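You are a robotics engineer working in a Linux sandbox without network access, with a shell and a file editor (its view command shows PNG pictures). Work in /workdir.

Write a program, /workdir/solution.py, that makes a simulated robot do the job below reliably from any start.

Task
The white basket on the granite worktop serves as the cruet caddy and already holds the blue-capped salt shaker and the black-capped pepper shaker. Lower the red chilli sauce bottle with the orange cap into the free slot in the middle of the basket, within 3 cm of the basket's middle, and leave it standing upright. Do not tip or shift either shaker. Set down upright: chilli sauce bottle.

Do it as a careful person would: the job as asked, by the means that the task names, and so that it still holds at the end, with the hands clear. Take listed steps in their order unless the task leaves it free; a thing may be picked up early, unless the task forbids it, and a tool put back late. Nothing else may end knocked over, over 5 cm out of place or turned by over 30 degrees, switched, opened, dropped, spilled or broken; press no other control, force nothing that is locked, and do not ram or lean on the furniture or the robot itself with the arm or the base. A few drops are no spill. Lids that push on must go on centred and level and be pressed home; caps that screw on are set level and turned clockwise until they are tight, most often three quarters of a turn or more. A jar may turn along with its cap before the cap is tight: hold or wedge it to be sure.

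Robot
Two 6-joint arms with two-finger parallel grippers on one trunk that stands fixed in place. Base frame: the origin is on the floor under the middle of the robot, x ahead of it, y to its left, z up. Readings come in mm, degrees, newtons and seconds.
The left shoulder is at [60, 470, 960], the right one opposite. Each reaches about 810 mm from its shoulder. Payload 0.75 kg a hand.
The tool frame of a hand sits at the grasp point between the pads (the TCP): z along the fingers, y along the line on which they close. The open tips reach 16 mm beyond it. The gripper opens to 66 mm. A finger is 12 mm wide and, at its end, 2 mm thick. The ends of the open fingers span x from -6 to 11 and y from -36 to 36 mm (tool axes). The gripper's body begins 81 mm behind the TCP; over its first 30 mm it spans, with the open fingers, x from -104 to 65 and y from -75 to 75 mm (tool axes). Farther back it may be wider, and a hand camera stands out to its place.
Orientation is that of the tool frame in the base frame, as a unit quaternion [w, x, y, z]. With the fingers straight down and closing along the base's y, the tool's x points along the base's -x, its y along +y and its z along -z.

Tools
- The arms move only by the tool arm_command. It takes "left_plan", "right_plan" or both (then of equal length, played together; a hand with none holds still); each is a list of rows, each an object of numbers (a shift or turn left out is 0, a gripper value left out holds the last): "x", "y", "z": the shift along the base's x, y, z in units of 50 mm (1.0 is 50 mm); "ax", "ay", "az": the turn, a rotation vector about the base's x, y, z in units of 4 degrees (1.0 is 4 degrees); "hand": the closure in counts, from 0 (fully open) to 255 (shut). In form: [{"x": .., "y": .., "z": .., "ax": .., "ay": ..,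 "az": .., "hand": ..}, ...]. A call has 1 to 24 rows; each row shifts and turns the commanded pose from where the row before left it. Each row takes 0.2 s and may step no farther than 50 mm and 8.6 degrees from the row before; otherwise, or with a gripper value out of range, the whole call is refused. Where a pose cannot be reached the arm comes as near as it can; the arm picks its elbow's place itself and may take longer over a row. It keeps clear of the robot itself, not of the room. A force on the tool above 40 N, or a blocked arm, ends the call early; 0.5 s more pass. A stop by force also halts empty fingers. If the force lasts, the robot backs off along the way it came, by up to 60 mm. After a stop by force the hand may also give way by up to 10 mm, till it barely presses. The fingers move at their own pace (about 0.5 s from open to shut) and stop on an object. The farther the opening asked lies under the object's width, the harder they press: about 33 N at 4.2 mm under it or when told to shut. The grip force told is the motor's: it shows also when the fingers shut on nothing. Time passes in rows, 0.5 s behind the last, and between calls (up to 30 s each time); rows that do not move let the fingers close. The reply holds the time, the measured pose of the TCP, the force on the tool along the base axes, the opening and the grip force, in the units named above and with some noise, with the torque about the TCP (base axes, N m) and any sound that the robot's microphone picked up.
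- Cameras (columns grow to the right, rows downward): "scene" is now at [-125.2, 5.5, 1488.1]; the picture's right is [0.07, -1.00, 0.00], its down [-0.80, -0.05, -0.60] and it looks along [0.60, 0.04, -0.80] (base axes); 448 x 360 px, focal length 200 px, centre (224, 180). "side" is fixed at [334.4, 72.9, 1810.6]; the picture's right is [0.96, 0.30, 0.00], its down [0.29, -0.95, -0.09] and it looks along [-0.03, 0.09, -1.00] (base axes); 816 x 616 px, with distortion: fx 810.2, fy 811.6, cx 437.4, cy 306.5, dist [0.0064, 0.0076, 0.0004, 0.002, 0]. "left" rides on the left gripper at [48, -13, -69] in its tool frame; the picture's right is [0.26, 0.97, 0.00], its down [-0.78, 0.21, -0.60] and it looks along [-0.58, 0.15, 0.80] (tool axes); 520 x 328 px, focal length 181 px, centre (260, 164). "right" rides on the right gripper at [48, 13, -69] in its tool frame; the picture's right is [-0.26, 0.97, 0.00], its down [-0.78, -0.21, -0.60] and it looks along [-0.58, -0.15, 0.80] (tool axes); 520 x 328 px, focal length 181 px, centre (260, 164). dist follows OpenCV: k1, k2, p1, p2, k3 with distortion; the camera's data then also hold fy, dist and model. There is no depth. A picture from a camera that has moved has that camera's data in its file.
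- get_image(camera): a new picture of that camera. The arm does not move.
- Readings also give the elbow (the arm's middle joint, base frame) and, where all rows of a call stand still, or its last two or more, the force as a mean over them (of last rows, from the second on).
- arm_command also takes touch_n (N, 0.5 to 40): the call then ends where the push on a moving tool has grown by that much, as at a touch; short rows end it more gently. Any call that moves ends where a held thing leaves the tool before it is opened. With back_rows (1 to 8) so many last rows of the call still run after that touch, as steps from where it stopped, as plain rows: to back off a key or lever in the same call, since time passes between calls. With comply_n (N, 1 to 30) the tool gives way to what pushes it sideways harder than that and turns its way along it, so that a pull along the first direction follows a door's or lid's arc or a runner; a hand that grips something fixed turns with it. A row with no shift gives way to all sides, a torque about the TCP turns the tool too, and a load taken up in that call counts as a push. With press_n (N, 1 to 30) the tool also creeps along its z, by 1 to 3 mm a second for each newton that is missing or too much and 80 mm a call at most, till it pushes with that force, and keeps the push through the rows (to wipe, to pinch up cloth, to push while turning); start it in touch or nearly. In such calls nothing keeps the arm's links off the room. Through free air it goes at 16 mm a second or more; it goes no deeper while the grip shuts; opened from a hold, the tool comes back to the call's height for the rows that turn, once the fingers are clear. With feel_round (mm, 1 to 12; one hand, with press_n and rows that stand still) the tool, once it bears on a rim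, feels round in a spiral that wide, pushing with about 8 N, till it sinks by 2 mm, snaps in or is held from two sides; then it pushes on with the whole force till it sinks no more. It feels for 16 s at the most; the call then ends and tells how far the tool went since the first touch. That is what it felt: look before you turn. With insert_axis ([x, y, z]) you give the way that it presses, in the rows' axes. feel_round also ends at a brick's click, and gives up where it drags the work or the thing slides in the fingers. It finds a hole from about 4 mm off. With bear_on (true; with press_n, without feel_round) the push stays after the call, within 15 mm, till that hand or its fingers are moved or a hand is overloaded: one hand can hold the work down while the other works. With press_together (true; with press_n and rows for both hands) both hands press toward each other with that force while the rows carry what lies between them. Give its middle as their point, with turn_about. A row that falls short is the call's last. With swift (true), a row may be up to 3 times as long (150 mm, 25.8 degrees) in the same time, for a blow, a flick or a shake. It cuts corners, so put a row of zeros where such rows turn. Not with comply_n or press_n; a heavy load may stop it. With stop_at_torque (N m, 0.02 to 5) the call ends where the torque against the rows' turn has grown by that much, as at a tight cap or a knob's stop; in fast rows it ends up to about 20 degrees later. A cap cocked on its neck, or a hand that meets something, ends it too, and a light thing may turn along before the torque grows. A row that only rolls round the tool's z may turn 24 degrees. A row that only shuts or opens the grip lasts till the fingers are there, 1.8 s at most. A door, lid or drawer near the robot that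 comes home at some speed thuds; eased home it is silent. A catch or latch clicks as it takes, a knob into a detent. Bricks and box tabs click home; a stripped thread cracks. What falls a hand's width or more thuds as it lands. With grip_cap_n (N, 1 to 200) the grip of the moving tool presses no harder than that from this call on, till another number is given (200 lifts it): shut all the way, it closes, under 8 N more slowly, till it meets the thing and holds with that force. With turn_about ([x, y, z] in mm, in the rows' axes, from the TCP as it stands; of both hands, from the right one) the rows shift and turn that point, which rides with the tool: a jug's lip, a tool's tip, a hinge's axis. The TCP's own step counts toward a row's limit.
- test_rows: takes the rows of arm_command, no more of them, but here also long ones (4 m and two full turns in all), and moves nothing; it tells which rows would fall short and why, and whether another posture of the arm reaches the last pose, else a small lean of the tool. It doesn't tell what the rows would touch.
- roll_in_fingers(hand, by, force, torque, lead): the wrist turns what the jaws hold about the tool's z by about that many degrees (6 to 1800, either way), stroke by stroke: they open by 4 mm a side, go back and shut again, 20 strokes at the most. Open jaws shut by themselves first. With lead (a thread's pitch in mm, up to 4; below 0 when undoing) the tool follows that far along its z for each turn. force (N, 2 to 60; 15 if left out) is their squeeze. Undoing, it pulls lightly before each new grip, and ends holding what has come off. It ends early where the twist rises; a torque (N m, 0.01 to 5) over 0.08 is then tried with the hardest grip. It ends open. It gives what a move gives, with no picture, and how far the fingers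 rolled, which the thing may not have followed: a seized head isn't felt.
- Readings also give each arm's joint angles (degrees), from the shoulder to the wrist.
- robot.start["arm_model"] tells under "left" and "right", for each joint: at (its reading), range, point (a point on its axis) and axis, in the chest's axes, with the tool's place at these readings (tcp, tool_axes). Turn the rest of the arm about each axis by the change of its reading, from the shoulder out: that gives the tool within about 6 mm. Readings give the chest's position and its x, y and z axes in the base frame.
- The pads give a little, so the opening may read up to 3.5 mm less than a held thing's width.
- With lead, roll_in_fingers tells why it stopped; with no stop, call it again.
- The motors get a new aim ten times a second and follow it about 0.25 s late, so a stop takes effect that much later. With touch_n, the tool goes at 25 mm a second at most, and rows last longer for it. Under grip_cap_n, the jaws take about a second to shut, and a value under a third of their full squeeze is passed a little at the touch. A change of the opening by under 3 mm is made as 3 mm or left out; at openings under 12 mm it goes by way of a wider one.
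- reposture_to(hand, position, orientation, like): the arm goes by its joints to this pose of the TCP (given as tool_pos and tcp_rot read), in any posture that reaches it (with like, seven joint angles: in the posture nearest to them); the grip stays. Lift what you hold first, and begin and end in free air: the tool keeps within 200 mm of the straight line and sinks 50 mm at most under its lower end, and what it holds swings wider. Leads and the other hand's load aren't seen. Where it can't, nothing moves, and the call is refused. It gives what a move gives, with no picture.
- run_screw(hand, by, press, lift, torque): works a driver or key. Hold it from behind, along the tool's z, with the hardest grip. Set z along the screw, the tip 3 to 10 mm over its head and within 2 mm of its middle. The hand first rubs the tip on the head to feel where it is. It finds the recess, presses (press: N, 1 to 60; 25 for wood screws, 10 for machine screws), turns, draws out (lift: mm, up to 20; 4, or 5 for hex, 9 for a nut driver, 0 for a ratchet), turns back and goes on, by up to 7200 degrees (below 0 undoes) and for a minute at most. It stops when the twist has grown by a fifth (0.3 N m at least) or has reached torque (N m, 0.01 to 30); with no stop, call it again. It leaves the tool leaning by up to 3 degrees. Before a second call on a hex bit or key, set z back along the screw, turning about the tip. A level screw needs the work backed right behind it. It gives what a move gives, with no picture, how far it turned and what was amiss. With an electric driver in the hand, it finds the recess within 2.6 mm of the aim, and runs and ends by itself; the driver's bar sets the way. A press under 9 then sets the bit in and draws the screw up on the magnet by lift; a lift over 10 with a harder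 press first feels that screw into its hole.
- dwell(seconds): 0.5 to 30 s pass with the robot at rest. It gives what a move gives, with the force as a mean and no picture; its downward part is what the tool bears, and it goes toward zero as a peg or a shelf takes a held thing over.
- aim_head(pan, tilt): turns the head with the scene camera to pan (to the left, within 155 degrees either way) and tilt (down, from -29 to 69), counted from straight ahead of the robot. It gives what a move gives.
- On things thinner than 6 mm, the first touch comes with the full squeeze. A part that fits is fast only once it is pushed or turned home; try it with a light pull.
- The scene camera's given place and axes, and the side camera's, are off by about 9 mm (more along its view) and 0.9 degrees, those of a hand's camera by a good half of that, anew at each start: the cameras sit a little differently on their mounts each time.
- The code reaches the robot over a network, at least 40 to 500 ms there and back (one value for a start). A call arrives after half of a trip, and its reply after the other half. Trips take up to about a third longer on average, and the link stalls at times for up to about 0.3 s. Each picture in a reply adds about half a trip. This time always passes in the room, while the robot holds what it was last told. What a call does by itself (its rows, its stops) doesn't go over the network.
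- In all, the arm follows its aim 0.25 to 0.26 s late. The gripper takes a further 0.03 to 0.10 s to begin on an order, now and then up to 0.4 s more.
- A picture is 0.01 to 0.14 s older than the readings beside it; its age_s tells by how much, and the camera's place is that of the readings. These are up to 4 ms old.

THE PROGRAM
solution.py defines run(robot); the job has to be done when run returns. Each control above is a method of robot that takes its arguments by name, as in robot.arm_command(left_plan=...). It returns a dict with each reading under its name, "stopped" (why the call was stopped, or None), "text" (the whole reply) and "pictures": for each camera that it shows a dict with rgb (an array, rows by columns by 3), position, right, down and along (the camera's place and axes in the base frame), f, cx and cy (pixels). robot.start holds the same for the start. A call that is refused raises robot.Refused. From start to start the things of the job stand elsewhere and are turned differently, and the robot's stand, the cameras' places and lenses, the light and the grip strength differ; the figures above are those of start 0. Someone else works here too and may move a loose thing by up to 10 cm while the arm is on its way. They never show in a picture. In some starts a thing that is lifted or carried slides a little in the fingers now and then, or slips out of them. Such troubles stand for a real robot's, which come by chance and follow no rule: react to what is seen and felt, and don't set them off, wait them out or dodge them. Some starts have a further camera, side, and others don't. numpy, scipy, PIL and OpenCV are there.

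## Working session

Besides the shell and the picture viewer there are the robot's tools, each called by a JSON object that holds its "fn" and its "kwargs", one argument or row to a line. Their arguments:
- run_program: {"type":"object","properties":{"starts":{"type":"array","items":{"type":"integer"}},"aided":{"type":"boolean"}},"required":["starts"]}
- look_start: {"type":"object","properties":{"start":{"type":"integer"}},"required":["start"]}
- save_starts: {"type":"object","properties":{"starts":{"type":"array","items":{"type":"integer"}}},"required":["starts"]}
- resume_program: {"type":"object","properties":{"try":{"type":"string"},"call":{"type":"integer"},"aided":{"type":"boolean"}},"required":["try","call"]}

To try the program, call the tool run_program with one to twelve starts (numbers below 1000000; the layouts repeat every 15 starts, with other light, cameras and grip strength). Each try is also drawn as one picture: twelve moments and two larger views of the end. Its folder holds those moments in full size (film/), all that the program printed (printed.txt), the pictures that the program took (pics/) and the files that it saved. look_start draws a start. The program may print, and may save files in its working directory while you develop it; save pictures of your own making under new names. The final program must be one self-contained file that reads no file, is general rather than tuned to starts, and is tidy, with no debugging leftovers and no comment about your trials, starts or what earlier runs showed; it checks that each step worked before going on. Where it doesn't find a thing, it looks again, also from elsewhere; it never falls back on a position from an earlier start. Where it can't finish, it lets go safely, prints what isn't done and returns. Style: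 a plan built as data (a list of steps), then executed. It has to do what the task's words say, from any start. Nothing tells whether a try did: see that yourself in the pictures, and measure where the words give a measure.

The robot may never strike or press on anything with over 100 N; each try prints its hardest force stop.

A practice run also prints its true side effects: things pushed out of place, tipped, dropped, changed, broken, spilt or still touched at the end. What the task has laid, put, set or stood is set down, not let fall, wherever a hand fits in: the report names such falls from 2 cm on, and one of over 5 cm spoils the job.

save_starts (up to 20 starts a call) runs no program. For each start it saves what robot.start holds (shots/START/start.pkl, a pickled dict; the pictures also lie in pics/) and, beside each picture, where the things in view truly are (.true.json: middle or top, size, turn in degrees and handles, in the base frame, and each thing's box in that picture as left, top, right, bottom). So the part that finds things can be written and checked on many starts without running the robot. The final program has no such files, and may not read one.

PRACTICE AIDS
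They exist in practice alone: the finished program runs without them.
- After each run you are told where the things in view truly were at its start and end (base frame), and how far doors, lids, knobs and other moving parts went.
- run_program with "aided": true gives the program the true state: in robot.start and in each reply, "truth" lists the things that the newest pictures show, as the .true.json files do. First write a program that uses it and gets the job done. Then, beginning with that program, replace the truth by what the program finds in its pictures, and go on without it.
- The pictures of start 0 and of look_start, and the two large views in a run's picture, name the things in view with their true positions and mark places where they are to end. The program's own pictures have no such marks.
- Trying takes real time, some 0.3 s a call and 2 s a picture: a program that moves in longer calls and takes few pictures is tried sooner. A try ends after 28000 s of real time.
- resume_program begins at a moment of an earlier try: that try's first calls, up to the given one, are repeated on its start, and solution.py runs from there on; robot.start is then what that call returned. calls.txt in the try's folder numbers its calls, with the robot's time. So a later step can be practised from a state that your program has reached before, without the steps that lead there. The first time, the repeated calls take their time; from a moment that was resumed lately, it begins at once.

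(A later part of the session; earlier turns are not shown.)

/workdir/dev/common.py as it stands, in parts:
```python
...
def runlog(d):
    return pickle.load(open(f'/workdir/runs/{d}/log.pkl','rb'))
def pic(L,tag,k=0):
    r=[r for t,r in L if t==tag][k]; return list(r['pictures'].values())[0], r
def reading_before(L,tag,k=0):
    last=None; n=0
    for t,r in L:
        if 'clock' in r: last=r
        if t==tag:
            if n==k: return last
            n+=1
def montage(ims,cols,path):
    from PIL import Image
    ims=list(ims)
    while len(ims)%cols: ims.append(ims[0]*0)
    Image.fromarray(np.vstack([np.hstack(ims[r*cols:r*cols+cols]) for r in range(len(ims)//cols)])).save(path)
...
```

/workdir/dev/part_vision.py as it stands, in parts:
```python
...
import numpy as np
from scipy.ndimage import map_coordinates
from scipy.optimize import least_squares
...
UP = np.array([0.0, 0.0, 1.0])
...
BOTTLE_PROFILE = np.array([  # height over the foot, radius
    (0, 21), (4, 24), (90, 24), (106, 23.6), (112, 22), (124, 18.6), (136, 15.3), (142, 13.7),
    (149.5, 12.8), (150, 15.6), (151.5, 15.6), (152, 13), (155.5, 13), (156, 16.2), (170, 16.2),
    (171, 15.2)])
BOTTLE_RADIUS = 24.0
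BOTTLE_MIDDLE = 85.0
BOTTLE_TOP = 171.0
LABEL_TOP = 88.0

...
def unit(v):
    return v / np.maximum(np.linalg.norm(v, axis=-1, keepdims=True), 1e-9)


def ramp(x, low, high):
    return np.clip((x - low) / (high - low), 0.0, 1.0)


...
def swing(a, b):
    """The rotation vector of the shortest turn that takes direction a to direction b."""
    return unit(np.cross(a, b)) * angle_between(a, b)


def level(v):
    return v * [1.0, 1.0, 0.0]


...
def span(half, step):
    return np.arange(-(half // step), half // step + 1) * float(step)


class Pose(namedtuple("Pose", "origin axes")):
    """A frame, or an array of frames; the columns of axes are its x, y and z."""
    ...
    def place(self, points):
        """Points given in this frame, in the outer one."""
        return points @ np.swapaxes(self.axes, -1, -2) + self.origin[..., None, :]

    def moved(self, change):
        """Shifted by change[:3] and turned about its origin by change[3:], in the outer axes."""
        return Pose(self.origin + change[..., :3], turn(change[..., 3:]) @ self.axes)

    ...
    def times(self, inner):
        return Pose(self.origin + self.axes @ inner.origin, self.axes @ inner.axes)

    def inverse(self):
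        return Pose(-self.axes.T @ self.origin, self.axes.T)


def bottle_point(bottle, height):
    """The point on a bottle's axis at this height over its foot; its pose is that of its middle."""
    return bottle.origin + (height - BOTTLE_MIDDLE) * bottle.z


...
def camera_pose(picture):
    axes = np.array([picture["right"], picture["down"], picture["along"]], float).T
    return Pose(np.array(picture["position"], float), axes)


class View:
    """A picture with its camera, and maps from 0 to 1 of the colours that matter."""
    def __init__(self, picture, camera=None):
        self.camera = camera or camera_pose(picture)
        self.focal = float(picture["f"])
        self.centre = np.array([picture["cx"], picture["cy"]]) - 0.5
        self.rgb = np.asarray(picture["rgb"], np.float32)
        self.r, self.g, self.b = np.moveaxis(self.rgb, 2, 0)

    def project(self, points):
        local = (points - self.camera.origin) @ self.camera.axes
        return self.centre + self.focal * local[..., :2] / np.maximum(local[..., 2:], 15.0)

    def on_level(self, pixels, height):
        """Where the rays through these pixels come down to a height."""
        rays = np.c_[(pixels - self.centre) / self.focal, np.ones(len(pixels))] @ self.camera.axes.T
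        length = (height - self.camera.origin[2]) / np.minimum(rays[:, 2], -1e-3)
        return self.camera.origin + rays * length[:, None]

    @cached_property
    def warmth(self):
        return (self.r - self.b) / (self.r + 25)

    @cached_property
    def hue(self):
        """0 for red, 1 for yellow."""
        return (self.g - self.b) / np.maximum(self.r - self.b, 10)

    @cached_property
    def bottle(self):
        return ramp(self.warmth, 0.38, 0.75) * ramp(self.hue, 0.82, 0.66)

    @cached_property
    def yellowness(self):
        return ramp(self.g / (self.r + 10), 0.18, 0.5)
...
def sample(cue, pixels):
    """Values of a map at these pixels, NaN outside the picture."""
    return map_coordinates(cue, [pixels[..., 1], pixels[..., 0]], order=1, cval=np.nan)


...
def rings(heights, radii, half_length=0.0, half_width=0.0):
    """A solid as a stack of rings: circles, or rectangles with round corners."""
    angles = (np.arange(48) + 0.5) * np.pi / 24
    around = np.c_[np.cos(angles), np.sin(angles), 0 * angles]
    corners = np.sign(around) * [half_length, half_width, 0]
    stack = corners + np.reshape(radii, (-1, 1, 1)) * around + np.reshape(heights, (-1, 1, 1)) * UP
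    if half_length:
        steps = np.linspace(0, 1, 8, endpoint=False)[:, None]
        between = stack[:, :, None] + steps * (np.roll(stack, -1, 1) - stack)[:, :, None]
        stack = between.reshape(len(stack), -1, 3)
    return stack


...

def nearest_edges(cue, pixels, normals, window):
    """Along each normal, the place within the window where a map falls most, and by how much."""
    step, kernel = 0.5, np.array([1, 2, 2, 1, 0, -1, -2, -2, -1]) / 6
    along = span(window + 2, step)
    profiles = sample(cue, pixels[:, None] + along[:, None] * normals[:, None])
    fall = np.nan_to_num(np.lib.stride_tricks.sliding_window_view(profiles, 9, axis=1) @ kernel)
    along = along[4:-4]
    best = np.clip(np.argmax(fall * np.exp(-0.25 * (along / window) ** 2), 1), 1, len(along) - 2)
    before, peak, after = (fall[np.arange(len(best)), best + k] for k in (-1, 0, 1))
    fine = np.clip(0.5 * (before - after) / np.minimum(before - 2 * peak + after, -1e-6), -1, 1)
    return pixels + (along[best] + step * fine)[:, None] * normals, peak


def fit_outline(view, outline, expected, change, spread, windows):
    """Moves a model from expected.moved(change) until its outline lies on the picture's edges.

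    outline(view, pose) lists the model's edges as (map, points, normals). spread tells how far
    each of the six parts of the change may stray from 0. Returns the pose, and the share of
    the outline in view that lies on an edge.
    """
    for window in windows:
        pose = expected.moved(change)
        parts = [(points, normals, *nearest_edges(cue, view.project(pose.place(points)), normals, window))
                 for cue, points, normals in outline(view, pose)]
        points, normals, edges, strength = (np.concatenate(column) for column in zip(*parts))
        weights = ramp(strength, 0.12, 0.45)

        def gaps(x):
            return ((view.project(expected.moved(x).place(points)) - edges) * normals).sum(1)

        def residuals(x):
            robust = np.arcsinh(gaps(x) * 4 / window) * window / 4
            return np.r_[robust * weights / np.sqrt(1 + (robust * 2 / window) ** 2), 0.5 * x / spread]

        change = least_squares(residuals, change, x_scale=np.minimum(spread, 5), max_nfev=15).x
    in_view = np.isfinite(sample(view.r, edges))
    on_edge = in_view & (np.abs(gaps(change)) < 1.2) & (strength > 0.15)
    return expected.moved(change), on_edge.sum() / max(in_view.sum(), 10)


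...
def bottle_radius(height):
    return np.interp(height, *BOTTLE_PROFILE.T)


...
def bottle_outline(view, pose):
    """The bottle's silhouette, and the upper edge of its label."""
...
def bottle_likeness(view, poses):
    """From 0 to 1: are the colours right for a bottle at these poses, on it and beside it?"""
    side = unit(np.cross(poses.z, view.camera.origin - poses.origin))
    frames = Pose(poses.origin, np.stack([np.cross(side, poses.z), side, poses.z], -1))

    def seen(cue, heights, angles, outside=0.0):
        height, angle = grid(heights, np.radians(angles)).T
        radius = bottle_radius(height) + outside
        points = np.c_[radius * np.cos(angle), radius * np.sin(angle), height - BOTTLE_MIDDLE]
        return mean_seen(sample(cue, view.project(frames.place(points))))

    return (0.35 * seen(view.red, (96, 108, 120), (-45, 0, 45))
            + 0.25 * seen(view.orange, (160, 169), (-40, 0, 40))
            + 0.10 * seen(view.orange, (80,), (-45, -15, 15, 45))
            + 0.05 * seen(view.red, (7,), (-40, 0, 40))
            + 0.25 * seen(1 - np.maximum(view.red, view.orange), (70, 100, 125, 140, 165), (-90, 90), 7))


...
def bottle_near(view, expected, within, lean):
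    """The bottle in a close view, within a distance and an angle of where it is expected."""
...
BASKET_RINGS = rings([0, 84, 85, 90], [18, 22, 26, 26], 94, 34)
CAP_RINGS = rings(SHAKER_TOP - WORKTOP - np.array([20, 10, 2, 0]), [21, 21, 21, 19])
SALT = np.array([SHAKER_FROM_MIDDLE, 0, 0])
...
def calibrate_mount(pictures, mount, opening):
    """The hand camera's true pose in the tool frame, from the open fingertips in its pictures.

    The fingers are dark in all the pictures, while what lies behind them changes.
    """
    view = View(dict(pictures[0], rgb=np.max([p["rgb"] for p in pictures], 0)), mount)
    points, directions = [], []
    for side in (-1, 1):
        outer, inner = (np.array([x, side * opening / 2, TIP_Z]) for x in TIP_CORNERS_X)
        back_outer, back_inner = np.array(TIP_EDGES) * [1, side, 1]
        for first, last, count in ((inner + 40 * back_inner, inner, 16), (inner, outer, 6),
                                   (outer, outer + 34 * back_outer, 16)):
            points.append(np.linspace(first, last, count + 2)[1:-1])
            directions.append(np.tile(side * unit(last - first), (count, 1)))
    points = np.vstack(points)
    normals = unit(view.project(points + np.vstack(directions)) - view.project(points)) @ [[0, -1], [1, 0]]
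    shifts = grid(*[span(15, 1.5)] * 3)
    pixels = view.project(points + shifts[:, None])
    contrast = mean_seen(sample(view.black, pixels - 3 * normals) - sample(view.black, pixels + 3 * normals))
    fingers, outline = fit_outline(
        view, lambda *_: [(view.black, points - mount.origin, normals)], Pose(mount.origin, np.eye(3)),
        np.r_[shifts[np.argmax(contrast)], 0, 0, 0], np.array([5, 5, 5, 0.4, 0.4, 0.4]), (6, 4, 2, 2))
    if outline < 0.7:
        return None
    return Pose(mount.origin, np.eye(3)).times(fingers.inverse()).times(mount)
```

View /workdir/dev/m.png

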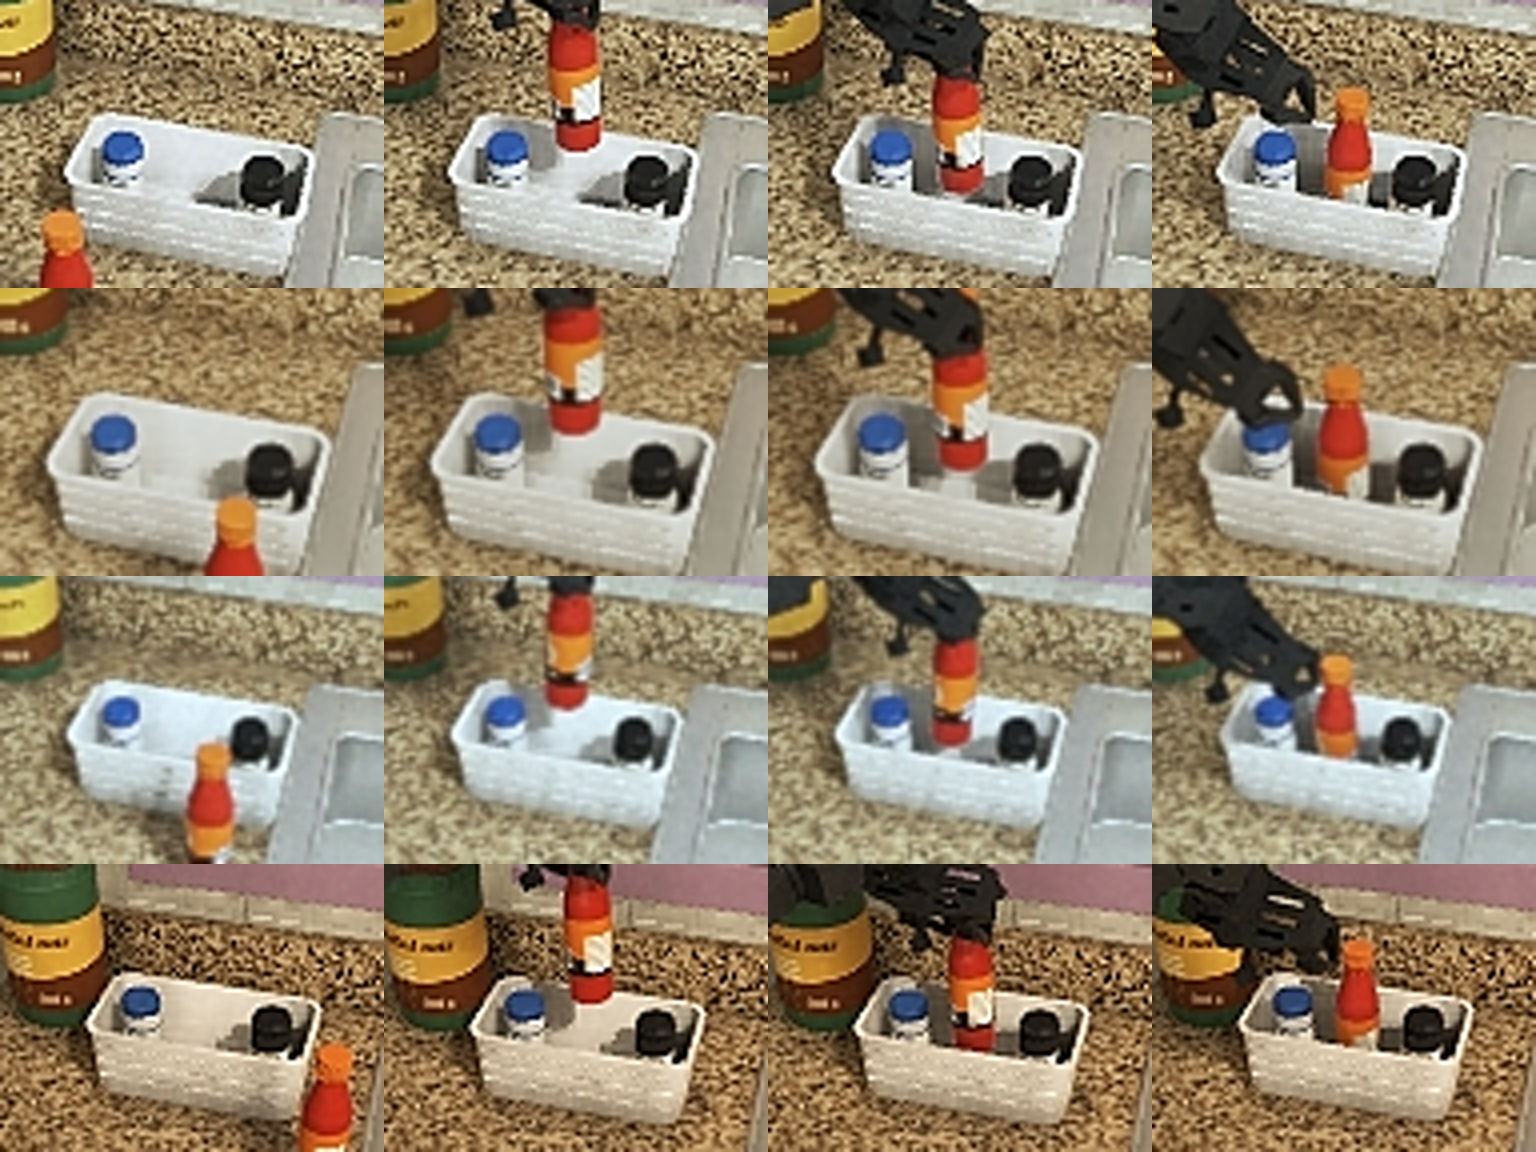

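```bash
cd /workdir/dev; python - <<'E'
import re
s=open('part_vision.py').read()
s=s.replace('''    @cached_property
    def black(self):
        return ramp(self.rgb.max(2), 130, 35)
''','''    @cached_property
    def dark(self):
        return ramp(self.rgb.max(2), 130, 35)

    @cached_property
    def black(self):
        return ramp(self.rgb.max(2), 95, 30)
''')
s=s.replace("sample(view.black, pixels - 3 * normals) - sample(view.black, pixels + 3 * normals)","sample(view.dark, pixels - 3 * normals) - sample(view.dark, pixels + 3 * normals)")
s=s.replace("[(view.black, points - mount.origin, normals)]","[(view.dark, points - mount.origin, normals)]")
s=s.replace("np.array([20, 10, 2, 0]), [21, 21, 21, 19])","np.array([17, 9, 2, 0]), [19.5, 19.5, 19.5, 18])")
s=s.replace("steps = np.linspace(0, 1, 8, endpoint=False)[:, None]","steps = np.linspace(0, 1, 24, endpoint=False)[:, None]")
open('part_vision.py','w').write(s)
E
cat > t_hand.py <<'E'
import sys,time; sys.path.insert(0,'/workdir/dev')
from common import *
from part_vision import *
np.set_printoptions(precision=1,suppress=True,linewidth=200)
def tool(r):
    q=r['left_tcp_rot']; return Pose(np.array(r['left_tool_pos'],float),Rotation.from_quat([*q[1:],q[0]]).as_matrix())
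def T(r): return {o['name']:o for o in r['truth'] if 'centre' in o}
def setup(i):
    L=runlog(f'004_start{i}'); st=L[0][1]
    nom=tool(st).inverse().times(camera_pose(st['pictures']['left']))
    mount=calibrate_mount([st['pictures']['left'],pic(L,'park_left')[0],pic(L,'look_left')[0]],nom,st['left_opening'])
    return L,nom,mount
if __name__=='__main__':
  print(T(pic(runlog('004_start3'),'lift_left')[1])['chilli sauce bottle'])
  for i in range(1,13):
    t0=time.time(); L,nom,mount=setup(i)
    print(i,'mount',mount and mount.origin-nom.origin, f'{time.time()-t0:.1f}s')
    exp=None
    for t in ('look','near','in','shut','lift0','lift','over','half','touch','open','back'):
        p,r=pic(L,t+'_left'); tl=tool(reading_before(L,t+'_left')); v=View(p,tl.times(mount))
        b=T(pic(L,t+'_scene')[1]).get('chilli sauce bottle') or T(r)['chilli sauce bottle']
        c=np.array(b['centre'],float)
        t0=time.time()
        if t in('look','back'): s=bottle_near(v,Pose(c+[10,-10,0],np.eye(3)),40,10)
        elif t in ('near','in','shut','open'): s=bottle_near(v,exp,12,5)
        else: s=bottle_near(v,tl.times(inh),12,10)
        exp=s.pose; inh=tl.inverse().times(s.pose)
        print(f'   {t:6s} like {s.likeness:.2f} out {s.outline:.2f} err',s.pose.origin-c,'tilt',swing(UP,s.pose.z)[:2],'true',b['tilt'],'top in tool',bottle_point(inh,155),f'{time.time()-t0:.1f}s')
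E
python t_hand.py > t_hand.out; head -62 t_hand.out
```

```text
{'name': 'chilli sauce bottle', 'centre': [325.0, 213.0, 1085.0], 'size': [48.0, 48.0, 168.0], 'yaw': 78.0, 'tilt': 7, 'foot_top_z': [999.0, 1172.0]}
1 mount [ 5.5 -0.2 -0.8] 0.2s
   look   like 0.93 out 0.74 err [ 2.5 -9.8 -5.8] tilt [-1.7  6.7] true 0 top in tool [-23.7   0.3 126. ] 0.1s
   near   like 0.95 out 0.64 err [ 5.1 -1.9 -2.4] tilt [-1.5  6.4] true 0 top in tool [-28.6  10.   52.8] 0.1s
   in     like 0.92 out 0.71 err [1.3 2.  2.6] tilt [-1.9  9. ] true 0 top in tool [-14.2  10.7  -6.6] 0.1s
   shut   like 0.84 out 0.74 err [-0.6  1.7  2.4] tilt [ 0.3 10.2] true 2 top in tool [-13.9   4.7  -5.7] 0.1s
   lift0  like 0.86 out 0.69 err [-1.5  0.8  2.8] tilt [ 2.1 11.2] true 3 top in tool [-13.7   4.2  -6.7] 0.1s
   lift   like 0.79 out 0.68 err [-2.6 -1.   3.1] tilt [-0.6  8.1] true 3 top in tool [-12.9   4.2  -8.2] 0.1s
   over   like 0.86 out 0.68 err [-0.6 -0.   2.8] tilt [-0.8  8.5] true 3 top in tool [-13.4   3.9  -6.9] 0.1s
   half   like 0.81 out 0.69 err [0.2 1.3 3.2] tilt [-0.9  8.3] true 3 top in tool [-12.6   4.   -8.9] 0.1s
   touch  like 0.84 out 0.61 err [-0.7  3.6  3.5] tilt [-1.4 10.8] true 4 top in tool [-12.6   5.3  -6.9] 0.1s
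   open   like 0.81 out 0.65 err [1.9 3.9 3.1] tilt [-3.2  9.6] true 0 top in tool [-16.   12.2  -5. ] 0.1s
   back   like 0.90 out 0.64 err [ 6.8 -3.1 -2.3] tilt [-6.2  0.2] true 0 top in tool [-16.4   3.9  92.9] 0.1s
2 mount [-3.3 -1.   7. ] 0.1s
   look   like 0.94 out 0.73 err [  0.4  -6.1 -10.6] tilt [-1.4  4. ] true 0 top in tool [-14.1   4.6 127.1] 0.1s
   near   like 0.80 out 0.66 err [ 1.1  2.5 -4.1] tilt [2.5 9.4] true 0 top in tool [-23.4   8.2  52.2] 0.1s
   in     like 0.77 out 0.55 err [ 2.   5.8 -0.9] tilt [2.2 8.3] true 0 top in tool [-11.6  10.1  -4.2] 0.1s
   shut   like 0.62 out 0.63 err [ 0.3  6.3 -1.9] tilt [1.2 3.8] true 3 top in tool [-6.5  1.3 -8.9] 0.1s
   lift0  like 0.61 out 0.68 err [-1.2  6.4 -2.4] tilt [1.9 4.7] true 3 top in tool [-5.8  1.3 -9.1] 0.1s
   lift   like 0.59 out 0.69 err [-2.   3.6 -2.6] tilt [0.  2.8] true 3 top in tool [-6.4  1.3 -8.8] 0.1s
   over   like 0.80 out 0.65 err [ 0.3  2.2 -1.5] tilt [-0.7 -2.8] true 7 top in tool [ 5.9 -0.1 -9.4] 0.1s
   half   like 0.78 out 0.62 err [ 0.9  2.  -0.3] tilt [-1.4 -3.4] true 6 top in tool [ 6.1 -0.2 -9.9] 0.1s
   touch  like 0.75 out 0.53 err [-1.   5.1 -1.7] tilt [0.1 1.1] true 6 top in tool [ 5.4  0.5 -8.1] 0.1s
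   open   like 0.78 out 0.74 err [ 0.9  5.3 -2.5] tilt [-3.   4.4] true 0 top in tool [-1.2 16.6  0.1] 0.1s
   back   like 0.89 out 0.82 err [ 5.2 -2.  -7. ] tilt [-4.   2.2] true 0 top in tool [-11.4  11.7 101.2] 0.1s
3 mount [-5.7  2.1  1.9] 0.1s
   look   like 0.90 out 0.77 err [16.4 -9.7  9.3] tilt [ 4.3 -4. ] true 0 top in tool [-36.2  -1.2 122.1] 0.1s
   near   like 0.92 out 0.62 err [ 11.  -14.1   9.8] tilt [ 0.2 -9.5] true 0 top in tool [-33.   -9.8  44.3] 0.1s
   in     like 0.82 out 0.35 err [  4.5 -16.5   5.1] tilt [-3.1 -7.5] true 0 top in tool [-13.2 -11.4  -8.5] 0.1s
   shut   like 0.78 out 0.54 err [ 2.2 -9.2  9.6] tilt [ 0.9 -1.5] true 4 top in tool [-17.2  -0.5 -11.4] 0.1s
   lift0  like 0.78 out 0.81 err [ 0.4 -7.7  7. ] tilt [-3.4 -2.5] true 6 top in tool [ -5.8   0.8 -14.7] 0.1s
   lift   like 0.74 out 0.57 err [ 2.1 -6.4 10.3] tilt [-3.1 -0.6] true 7 top in tool [-11.5   2.1 -13.7] 0.1s
   over   like 0.80 out 0.78 err [ 1.  -7.5  8.3] tilt [-4.2 -5.4] true 7 top in tool [ -5.2   0.5 -15.2] 0.1s
   half   like 0.75 out 0.57 err [ 2.  -8.9 11.2] tilt [-3.4 -4. ] true 6 top in tool [ -9.1   0.9 -15.7] 0.1s
   touch  like 0.67 out 0.68 err [-1.9 -8.8  8.2] tilt [-4.7 -3.7] true 7 top in tool [ -6.1   0.6 -14. ] 0.1s
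   open   like 0.79 out 0.49 err [  2.2 -11.7   9.1] tilt [ 1.8 -6.8] true 0 top in tool [-18.6 -16.2  -6.5] 0.1s
   back   like 0.89 out 0.72 err [ 11.7 -13.1  11.9] tilt [ 1.3 -7.5] true 0 top in tool [-31.2 -10.8  94.2] 0.1s
4 mount [ 1.7  7.  -0.6] 0.1s
   look   like 0.92 out 0.76 err [ 15.3  -0.9 -13.3] tilt [ 3.5 -0.3] true 0 top in tool [-18.9   7.6 135.7] 0.1s
   near   like 0.92 out 0.72 err [11.9 -4.6 -7.3] tilt [ 2.5 -0.6] true 0 top in tool [-25.    1.8  57.9] 0.1s
   in     like 0.89 out 0.71 err [ 7.9 -3.  -3.4] tilt [3.6 0.9] true 0 top in tool [-12.3   0.5   1.7] 0.1s
   shut   like 0.79 out 0.70 err [ 7.5 -3.2 -3.5] tilt [3.4 0.5] true 0 top in tool [-11.   -0.9   1.5] 0.1s
   lift0  like 0.77 out 0.63 err [ 4.   4.3 -4.2] tilt [1.5 3. ] true 4 top in tool [ 3.3 -0.  -2.3] 0.1s
   lift   like 0.25 out 0.14 err [-0.7 -2.1 65.2] tilt [1.7 0.7] true 0 top in tool [ 3.  -4.   0.1] 0.1s
   over   like 0.25 out 0.05 err [144.2  33.5 111.7] tilt [1.1 0.9] true 0 top in tool [ 1.2 -3.7  0.1] 0.1s
   half   like 0.25 out 0.05 err [140.4  27.7  66.1] tilt [2.  0.7] true 0 top in tool [  0.6 -11.6  -3. ] 0.1s
   touch  like 0.25 out 0.00 err [138.   29.2 -19.8] tilt [2.  0.1] true 0 top in tool [  0.6 -11.6  -3. ] 0.0s
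   open   like 0.25 out 0.03 err [135.6  25.2 -20.3] tilt [2.2 0. ] true 0 top in tool [ -0.1 -16.   -3.7] 0.0s
   back   like 0.12 out 0.00 err [ 10. -10.  -0.] tilt [0. 0.] true 0 top in tool [  35.3 -107.5    2.9] 0.0s
5 mount [-4.1  1.9 -0.6] 0.1s
   look   like 0.93 out 0.77 err [ 10.1 -10.5   7.3] tilt [-3.4 -4.6] true 0 top in tool [-26.1   3.7 117.6] 0.1s
   near   like 0.92 out 0.69 err [  7.2 -14.5   5.8] tilt [-5.1 -4. ] true 0 top in tool [-30.7  -4.7  45.2] 0.1s
   in     like 0.93 out 0.67 err [  1.  -11.6   6.4] tilt [-2.3 -0.1] true 0 top in tool [-18.7  -3.9  -8.3] 0.1s
   shut   like 0.88 out 0.68 err [ 0.2 -7.9  6.1] tilt [2.6 4.2] true 2 top in tool [-22.    1.5  -5. ] 0.1s
   lift0  like 0.89 out 0.61 err [-0.  -7.7  6.1] tilt [5.4 6.5] true 3 top in tool [-22.8   1.4  -4.1] 0.1s
   lift   like 0.87 out 0.62 err [ 3.4 -6.8  6. ] tilt [1.6 2.7] true 2 top in tool [-20.9   1.8  -6.1] 0.1s
   over   like 0.92 out 0.58 err [ 2.1 -4.4  6.6] tilt [0.1 5.1] true 3 top in tool [-21.8   2.5  -6.6] 0.1s
   half   like 0.90 out 0.59 err [ 2.  -4.9  7. ] tilt [-0.4  5.5] true 2 top in tool [-22.1   3.3  -6.2] 0.1s
   touch  like 0.84 out 0.59 err [-0.1 -6.5  8.2] tilt [0.3 6.3] true 2 top in tool [-22.6   3.1  -6.4] 0.1s
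   open   like 0.92 out 0.58 err [ 0.2 -6.8  6.9] tilt [1.6 4.5] true 0 top in tool [-21.2  -2.3  -6.1] 0.1s
   back   like 0.93 out 0.77 err [10.2 -7.8  5. ] tilt [-1.1 -3.5] true 0 top in tool [-32.7  -1.9  87.9] 0.1s
6 mount [ 7.  -7.5 -6.8] 0.1s
```

```bash
cd /workdir/dev; cat > t_ov.py <<'E'
from t_hand import *
ims=[]
for i in (1,3,5):
    L,nom,mount=setup(i); 
    for t in ('look','near','in','lift'):
        p,r=pic(L,t+'_left'); tl=tool(reading_before(L,t+'_left')); v=View(p,tl.times(mount))
        c=np.array(T(pic(L,t+'_scene')[1])['chilli sauce bottle']['centre'],float)
        if t=='look': s=bottle_near(v,Pose(c,np.eye(3)),40,10)
        elif t in ('near','in'): s=bottle_near(v,exp,12,5)
        else: s=bottle_near(v,tl.times(inh),12,10)
        exp=s.pose; inh=tl.inverse().times(s.pose)
        im=cv2.resize(p['rgb'],None,fx=2,fy=2,interpolation=cv2.INTER_CUBIC)
        for cue,pts,n in bottle_outline(v,s.pose):
            for q in v.project(s.pose.place(pts)): cv2.circle(im,tuple(np.round((q+.5)*2-.5).astype(int)),1,(0,255,0),-1)
        ims.append(im[:500,330:700])
montage(ims,4,'m.png')
E
python t_ov.py
```

```text
(no output)
```

View /workdir/dev/m.png

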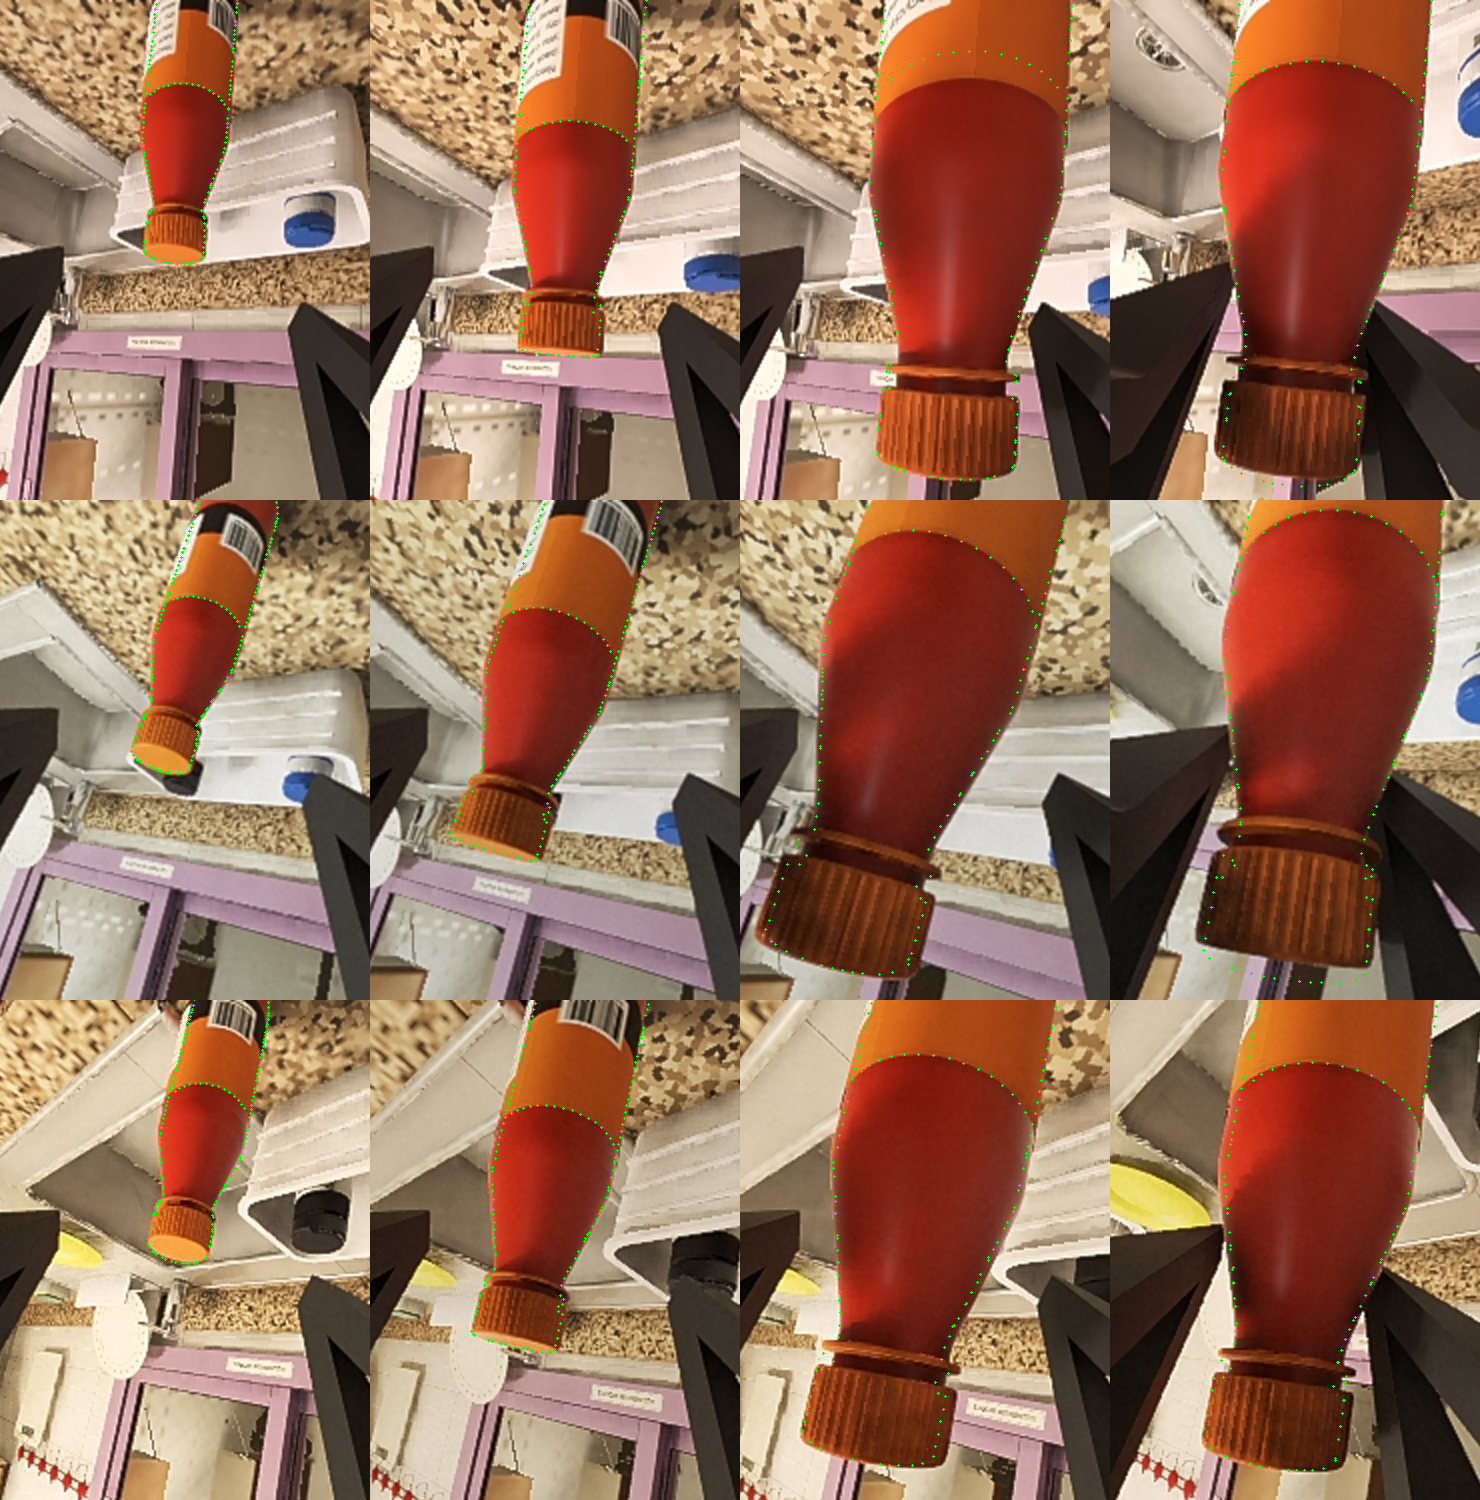

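```bash
cd /workdir/dev; python - <<'E'
s=open('part_vision.py').read()
a=s.index('def nearest_edges'); b=s.index('def fit_outline')
s=s[:a]+'''def nearest_edges(view, cue, pixels, normals, window):
    """Along each normal, the sharpest edge in the window at which a map falls, and its strength."""
    step = 0.5
    along = span(window + 4, step)
    line = pixels[:, None] + along[:, None] * normals[:, None]
    sharp = np.sqrt(sum(gaussian_filter1d(sample(tone, line), 1.2, order=1) ** 2 for tone in view.tones))
    fall = -10 * gaussian_filter1d(sample(cue, line), 4.0, order=1, truncate=2)
    strength = np.nan_to_num(sharp * ramp(fall, 0.0, 0.3))
    best = np.argmax(strength * np.exp(-0.4 * (along / window) ** 2) * (np.abs(along) <= window), 1)
    best = np.maximum(best, 1)
    before, peak, after = (strength[np.arange(len(best)), best + k] for k in (-1, 0, 1))
    fine = np.clip(0.5 * (before - after) / np.minimum(before - 2 * peak + after, -1e-6), -1, 1)
    return pixels + (along[best] + step * fine)[:, None] * normals, peak


'''+s[b:]
s=s.replace("from scipy.ndimage import map_coordinates","from scipy.ndimage import gaussian_filter1d, map_coordinates")
s=s.replace("*nearest_edges(cue, view.project(pose.place(points)), normals, window))","*nearest_edges(view, cue, view.project(pose.place(points)), normals, window))")
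s=s.replace("        self.r, self.g, self.b = np.moveaxis(self.rgb, 2, 0)\n","        self.r, self.g, self.b = np.moveaxis(self.rgb, 2, 0)\n        self.tones = np.sqrt([self.r, self.g, self.b])\n")
s=s.replace("weights = ramp(strength, 0.12, 0.45)","weights = ramp(strength, 0.1, 0.5)").replace("(strength > 0.15)","(strength > 0.2)")
s=s.replace("return (self.r - self.b) / (self.r + 25)","return (self.r - self.b) / (self.r + 12)")
s=s.replace("ramp(self.warmth, 0.38, 0.75) * ramp(self.hue, 0.82, 0.66)","ramp(self.warmth, 0.2, 0.8) * ramp(self.hue, 0.85, 0.6)")
open('part_vision.py','w').write(s)
E
cat > bundle.py <<'E'
from t_hand import *
import part_vision as pv
from scipy.sparse import lil_matrix
views=[]
for i in range(1,13):
    L,nom,mount=setup(i); 
    for t in ('look','near','in','lift0','over','open','back'):
        if i in (4,6,7) and t in ('over','open','back'): continue
        p,r=pic(L,t+'_left'); tl=tool(reading_before(L,t+'_left')); v=View(p,tl.times(mount))
        c=np.array((T(pic(L,t+'_scene')[1]).get('chilli sauce bottle') or T(r)['chilli sauce bottle'])['centre'],float)
        s=bottle_near(v,Pose(c,np.eye(3)),24,10)
        if s.likeness>0.6: views.append([i,t,v,s.pose,s.outline])
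print(len(views),np.mean([v[4] for v in views]))
# parameters: radii at knots, heights
KH=np.array([90,98,104,108,112,118,124,130,136,142,147.])
def profile(q):
    r=q[:len(KH)]; col,ch0,ch1,neck,cb,cr0,cr1,lt=q[len(KH):]
    return np.array([(0,21),(4,24),(lt,24)]+[(h,x) for h,x in zip(KH,r) if h>lt+.5]+[(ch0-.3,r[-1]-.2),(ch0,col),(ch1,col),(ch1+.3,neck),(cb-.3,neck),(cb,cr0),(170.2,cr1),(171,cr1-.8)]),lt
q=np.r_[pv.bottle_radius(KH),15.6,150,151.5,13,156,16.2,16.2,88]
def install(q):
    P,lt=profile(q); pv.BOTTLE_PROFILE=P
    H=np.union1d(P[:,0],np.arange(0.,171,3)); pv.BOTTLE_RINGS=rings(H-85,np.interp(H,*P.T)); pv.LABEL_RING=rings([lt-85],[24])[0]
    return P
q0=q.copy()
for it,win in enumerate((5,4,3,2,2)):
    P=install(q); A=np.zeros((len(q),len(q))); b=np.zeros(len(q)); outs=[]; rms=[]
    for w in views:
        v=w[2]
        w[3],o=fit_outline(v,pv.bottle_outline,w[3],np.zeros(6),np.array([30,30,30,10,10,10.]),(win+2,win,win)); outs.append(o)
        (c1,p1,n1),(c2,p2,n2)=pv.bottle_outline(v,w[3])
        e1,s1=nearest_edges(v,c1,v.project(w[3].place(p1)),n1,win); e2,s2=nearest_edges(v,c2,v.project(w[3].place(p2)),n2,win)
        idx=np.interp(p1[:,2]+85,P[:,0],np.arange(len(P))); d=unit(level(p1))
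        n=np.r_[n1,n2]; e=np.r_[e1,e2]; wt=ramp(np.r_[s1,s2],.1,.5)
        def g(x,qq):
            PP,lt=profile(qq)
            if len(PP)!=len(P): PP=P
            h=np.interp(idx,np.arange(len(P)),PP[:,0]); r=np.interp(idx,np.arange(len(P)),PP[:,1])
            pts=np.r_[d*r[:,None]+(h-85)[:,None]*UP, level(p2)+(lt-85)*UP]
            return ((v.project(w[3].moved(x).place(pts))-e)*n).sum(1)
        r0=g(np.zeros(6),q); wt=wt/np.sqrt(1+(r0/(win/3))**2)
        Jx=np.array([(g(np.eye(6)[k]*1e-3,q)-r0)/1e-3 for k in range(6)]).T*wt[:,None]
        Jq=np.array([(g(np.zeros(6),q+np.eye(len(q))[k]*1e-3)-r0)/1e-3 for k in range(len(q))]).T*wt[:,None]
        Pj=np.eye(len(r0))-Jx@np.linalg.solve(Jx.T@Jx+1e-3*np.eye(6),Jx.T)
        A+=Jq.T@Pj@Jq; b+=Jq.T@Pj@(r0*wt); rms.append(np.median(np.abs(r0[wt>.1])))
    q=q-np.linalg.solve(A+2*np.eye(len(q)),b)
    np.set_printoptions(precision=2); print(it,np.mean(outs).round(3),np.mean(rms).round(3),q)
print(profile(q))
E
python bundle.py
```

```text
75 0.7135230671085595
0 0.683 0.65 [ 24.18  23.91  23.73  23.3   22.27  20.57  18.86  17.13  15.44  13.73  13.    15.57 150.68 151.95  12.8  156.06  16.17  16.02  90.95]
1 0.745 0.496 [ 24.18  23.83  23.7   23.4   22.45  20.7   18.98  17.25  15.58  13.72  12.95  15.46 150.46 151.95  12.93 156.03  16.06  16.07  93.02]
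2 0.809 0.359 [ 24.18  23.74  23.62  23.42  22.51  20.76  19.03  17.3   15.61  13.74  12.86  15.46 150.26 151.83  12.99 156.02  16.04  16.05  94.14]
3 0.859 0.288 [ 24.18  23.68  23.57  23.38  22.52  20.76  19.03  17.27  15.59  13.75  12.8   15.45 150.28 151.8   12.91 156.08  16.01  16.    94.7 ]
4 0.863 0.281 [ 24.18  23.61  23.53  23.35  22.52  20.75  19.04  17.27  15.58  13.75  12.78  15.38 150.23 151.88  12.84 156.07  15.96  15.96  95.02]
(array([[  0.  ,  21.  ],
       [  4.  ,  24.  ],
       [ 95.02,  24.  ],
       [ 98.  ,  23.61],
       [104.  ,  23.53],
       [108.  ,  23.35],
       [112.  ,  22.52],
       [118.  ,  20.75],
       [124.  ,  19.04],
       [130.  ,  17.27],
       [136.  ,  15.58],
       [142.  ,  13.75],
       [147.  ,  12.78],
       [149.93,  12.58],
       [150.23,  15.38],
       [151.88,  15.38],
       [152.18,  12.84],
       [155.77,  12.84],
       [156.07,  15.96],
       [170.2 ,  15.96],
       [171.  ,  15.16]]), np.float64(95.01780803214461))
```

```bash
cd /workdir/dev; python - <<'E'
s=open('part_vision.py').read()
a=s.index('    (0, 21), (4, 24)'); b=s.index('BOTTLE_RADIUS =')
s=s[:a]+'''    (0, 21), (4, 23.6), (102, 23.6), (108, 23.3), (112, 22.5), (142, 13.7), (146, 12.8), (150, 12.8),
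    (150.2, 15.4), (151.8, 15.4), (152, 12.8), (155.8, 12.8), (156, 16), (170.2, 16), (171, 15.2)])
'''+s[b:]
s=s.replace("LABEL_TOP = 88.0","LABEL_TOP = 95.5").replace("BOTTLE_RADIUS = 24.0","BOTTLE_RADIUS = 23.7")
s=s.replace("(96, 108, 120), (-45, 0, 45)","(103, 113, 123), (-45, 0, 45)").replace("seen(view.orange, (80,)","seen(view.orange, (87,)")
open('part_vision.py','w').write(s)
E
sed -i 's/q=np.r_\[pv.bottle_radius(KH),15.6,150,151.5,13,156,16.2,16.2,88\]/q=np.r_[pv.bottle_radius(KH),15.4,150.2,151.8,12.8,156,16,16,95.5]/; s/(4,24),(lt,24)/(4,23.7),(lt,23.7)/; s/\[24\])\[0\]/[23.7])[0]/; s/(5,4,3,2,2)/(3,2,2,2)/' bundle.py; python bundle.py | head -5; python t_hand.py > t_hand.out; sed -n '2,37p;50,61p' t_hand.out
```

```text
75 0.8582434103550031
0 0.843 0.333 [ 23.6   23.47  23.3   23.22  22.47  20.71  18.97  17.24  15.52  13.72  12.68  15.27 150.39 152.08  12.62 156.09  15.84  15.88  95.84]
1 0.868 0.29 [ 23.6   23.37  23.24  23.17  22.46  20.7   18.96  17.23  15.52  13.7   12.65  15.25 150.49 152.09  12.64 156.14  15.77  15.8   96.06]
2 0.863 0.28 [ 23.6   23.33  23.22  23.14  22.47  20.7   18.96  17.21  15.52  13.7   12.62  15.22 150.53 152.12  13.24 156.19  15.74  15.76  96.15]
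3 0.868 0.282 [ 23.6   23.31  23.2   23.13  22.45  20.69  18.96  17.2   15.53  13.7   12.59  15.21 150.57 152.1   13.32 156.25  15.72  15.73  96.23]
1 mount [ 5.3 -0.7 -1.2] 0.1s
   look   like 0.95 out 0.81 err [-9.2 -2.  -0.6] tilt [-3.1  6.5] true 0 top in tool [-16.6   0.1 111.6] 0.1s
   near   like 0.95 out 0.76 err [-5.5  3.3 -0.4] tilt [-3.1  6.5] true 0 top in tool [-20.9   8.8  42.5] 0.1s
   in     like 0.95 out 0.89 err [-3.3  3.6  0.3] tilt [-3.4  6.8] true 0 top in tool [ -7.3   8.8 -10.7] 0.1s
   shut   like 0.94 out 0.90 err [-2.9  3.   0.3] tilt [-2.3  3.7] true 2 top in tool [ -5.5   1.9 -12.6] 0.1s
   lift0  like 0.95 out 0.88 err [-3.7  2.2  0.4] tilt [-0.7  5.4] true 3 top in tool [ -5.3   1.9 -12.6] 0.1s
   lift   like 0.93 out 0.88 err [-5.4  0.5  0.4] tilt [-2.5  3.9] true 3 top in tool [ -5.3   1.9 -12.6] 0.0s
   over   like 0.94 out 0.91 err [-3.5  1.1  0.5] tilt [-3.   3.3] true 3 top in tool [ -5.3   2.1 -12.6] 0.1s
   half   like 0.93 out 0.92 err [-3.   2.4  0.4] tilt [-2.1  4.6] true 3 top in tool [ -5.3   2.  -12.7] 0.1s
   touch  like 0.93 out 0.94 err [-1.6  4.4  0.5] tilt [-2.8  2.6] true 4 top in tool [ -4.    1.6 -13.3] 0.1s
   open   like 0.95 out 0.94 err [-1.8  4.9  0.1] tilt [-4.4  5.7] true 0 top in tool [-8.5  9.7 -9.4] 0.1s
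   back   like 0.94 out 0.82 err [-6.4  2.7  0.1] tilt [-3.7  7.3] true 0 top in tool [-14.2   3.8  87.6] 0.1s
2 mount [-3.2 -1.   6.4] 0.1s
   look   like 0.95 out 0.97 err [-9.5  3.1 -5.1] tilt [-0.5  5.8] true 0 top in tool [-10.    3.7 115.4] 0.1s
   near   like 0.95 out 0.90 err [-3.4  6.5 -3.1] tilt [-1.6  4.6] true 0 top in tool [-15.1   5.9  41.5] 0.1s
   in     like 0.84 out 0.87 err [-1.6  7.8 -2.1] tilt [-1.2  5.3] true 0 top in tool [ -4.5   8.6 -10.1] 0.1s
   shut   like 0.80 out 0.90 err [-0.7  7.3 -2. ] tilt [0.1 2.6] true 3 top in tool [ -4.    0.8 -11.2] 0.1s
   lift0  like 0.79 out 0.78 err [-2.   7.  -2.3] tilt [0.7 3.6] true 3 top in tool [ -3.7   0.9 -11.4] 0.1s
   lift   like 0.74 out 0.80 err [-3.8  5.2 -2.7] tilt [-0.7  2.1] true 3 top in tool [ -3.7   0.8 -11.4] 0.1s
   over   like 0.81 out 0.91 err [-2.5  3.9 -1.3] tilt [-0.4 -2.3] true 7 top in tool [  7.5  -0.1 -11.5] 0.1s
   half   like 0.80 out 0.84 err [-1.7  3.7 -0.1] tilt [-1.  -2.7] true 6 top in tool [  7.4  -0.2 -11.6] 0.1s
   touch  like 0.84 out 0.90 err [-0.8  5.9 -0.8] tilt [-0.6 -2.1] true 6 top in tool [  7.5  -0.1 -11.6] 0.1s
   open   like 0.84 out 0.86 err [-1.5  5.8 -2.1] tilt [-3.3  3.8] true 0 top in tool [ 0.6 15.6 -2.3] 0.1s
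   back   like 0.92 out 0.90 err [-6.9  3.7 -2.7] tilt [-2.2  5.8] true 0 top in tool [-8.4 10.3 92.4] 0.1s
3 mount [-5.7  2.   1.3] 0.1s
   look   like 0.95 out 0.82 err [ 5.5  0.  14.7] tilt [ 3.4 -4.4] true 0 top in tool [-29.   -1.6 107.2] 0.1s
   near   like 0.94 out 0.81 err [ 0.4 -5.9 11.3] tilt [ 2.1 -5.5] true 0 top in tool [-28.6  -9.8  36.9] 0.1s
   in     like 0.91 out 0.93 err [-2.  -6.2  7.6] tilt [ 2.5 -4.8] true 0 top in tool [-12.  -11.2 -13.8] 0.1s
   shut   like 0.92 out 0.90 err [-2.2 -6.4  8.4] tilt [-0.5 -2.1] true 4 top in tool [-11.5  -0.9 -15.3] 0.1s
   lift0  like 0.92 out 0.90 err [-0.9 -6.7  7.5] tilt [-3.6 -3. ] true 6 top in tool [ -4.5   0.3 -16.5] 0.1s
   lift   like 0.92 out 0.92 err [ 0.4 -5.1  7.7] tilt [-5.2 -4.4] true 7 top in tool [ -4.4   0.3 -16.6] 0.1s
   over   like 0.92 out 0.87 err [-0.8 -6.8  8.6] tilt [-4.5 -5.6] true 7 top in tool [ -3.9   0.3 -16.9] 0.1s
   half   like 0.91 out 0.88 err [-1.  -7.7  8.6] tilt [-4.1 -4.9] true 6 top in tool [ -3.9   0.3 -16.9] 0.1s
   touch  like 0.84 out 0.78 err [-3.1 -7.6  8.7] tilt [-4.9 -5. ] true 7 top in tool [ -4.3   0.2 -16.5] 0.1s
   open   like 0.91 out 0.87 err [-4.4 -7.7  8.4] tilt [ 3.2 -3.6] true 0 top in tool [-15.8 -15.9  -8.8] 0.1s
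   back   like 0.92 out 0.81 err [-0.1 -5.2 14.3] tilt [ 4.5 -2.6] true 0 top in tool [-28.3 -10.9  87.2] 0.1s
5 mount [-4.   1.9 -0.9] 0.1s
   look   like 0.95 out 0.84 err [ 1.4 -1.8  8.4] tilt [ 0.5 -0.1] true 0 top in tool [-23.6   3.5 113. ] 0.1s
   near   like 0.95 out 0.78 err [-0.9 -4.2  5.9] tilt [0.7 0.6] true 0 top in tool [-28.2  -4.7  42. ] 0.1s
   in     like 0.93 out 0.90 err [-2.7 -5.   5.2] tilt [0.2 0.1] true 0 top in tool [-14.3  -4.5 -11.1] 0.0s
   shut   like 0.93 out 0.88 err [-3.2 -4.6  4.7] tilt [-0.8  2.1] true 2 top in tool [-14.5   1.5 -10.9] 0.1s
   lift0  like 0.93 out 0.93 err [-2.3 -4.8  4.7] tilt [0.8 3.2] true 3 top in tool [-14.6   1.5 -10.8] 0.1s
   lift   like 0.94 out 0.92 err [-1.4 -3.3  4.9] tilt [-0.5  2.4] true 2 top in tool [-14.6   1.5 -10.9] 0.1s
   over   like 0.94 out 0.90 err [-1.6 -2.9  4.5] tilt [-1.7  1.9] true 3 top in tool [-14.5   1.4 -11.1] 0.1s
   half   like 0.95 out 0.93 err [-1.2 -3.3  4.8] tilt [-1.8  1.2] true 2 top in tool [-14.4   1.4 -11.1] 0.1s
   touch  like 0.94 out 0.92 err [-2.9 -5.1  5.3] tilt [-1.2  2.2] true 2 top in tool [-15.    1.4 -10.6] 0.1s
   open   like 0.92 out 0.94 err [-3.2 -5.1  4.8] tilt [0.3 0.7] true 0 top in tool [-13.9  -4.  -11. ] 0.1s
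   back   like 0.94 out 0.87 err [-0.7 -2.   7. ] tilt [0.6 0.5] true 0 top in tool [-29.2  -2.   81.4] 0.1s
```

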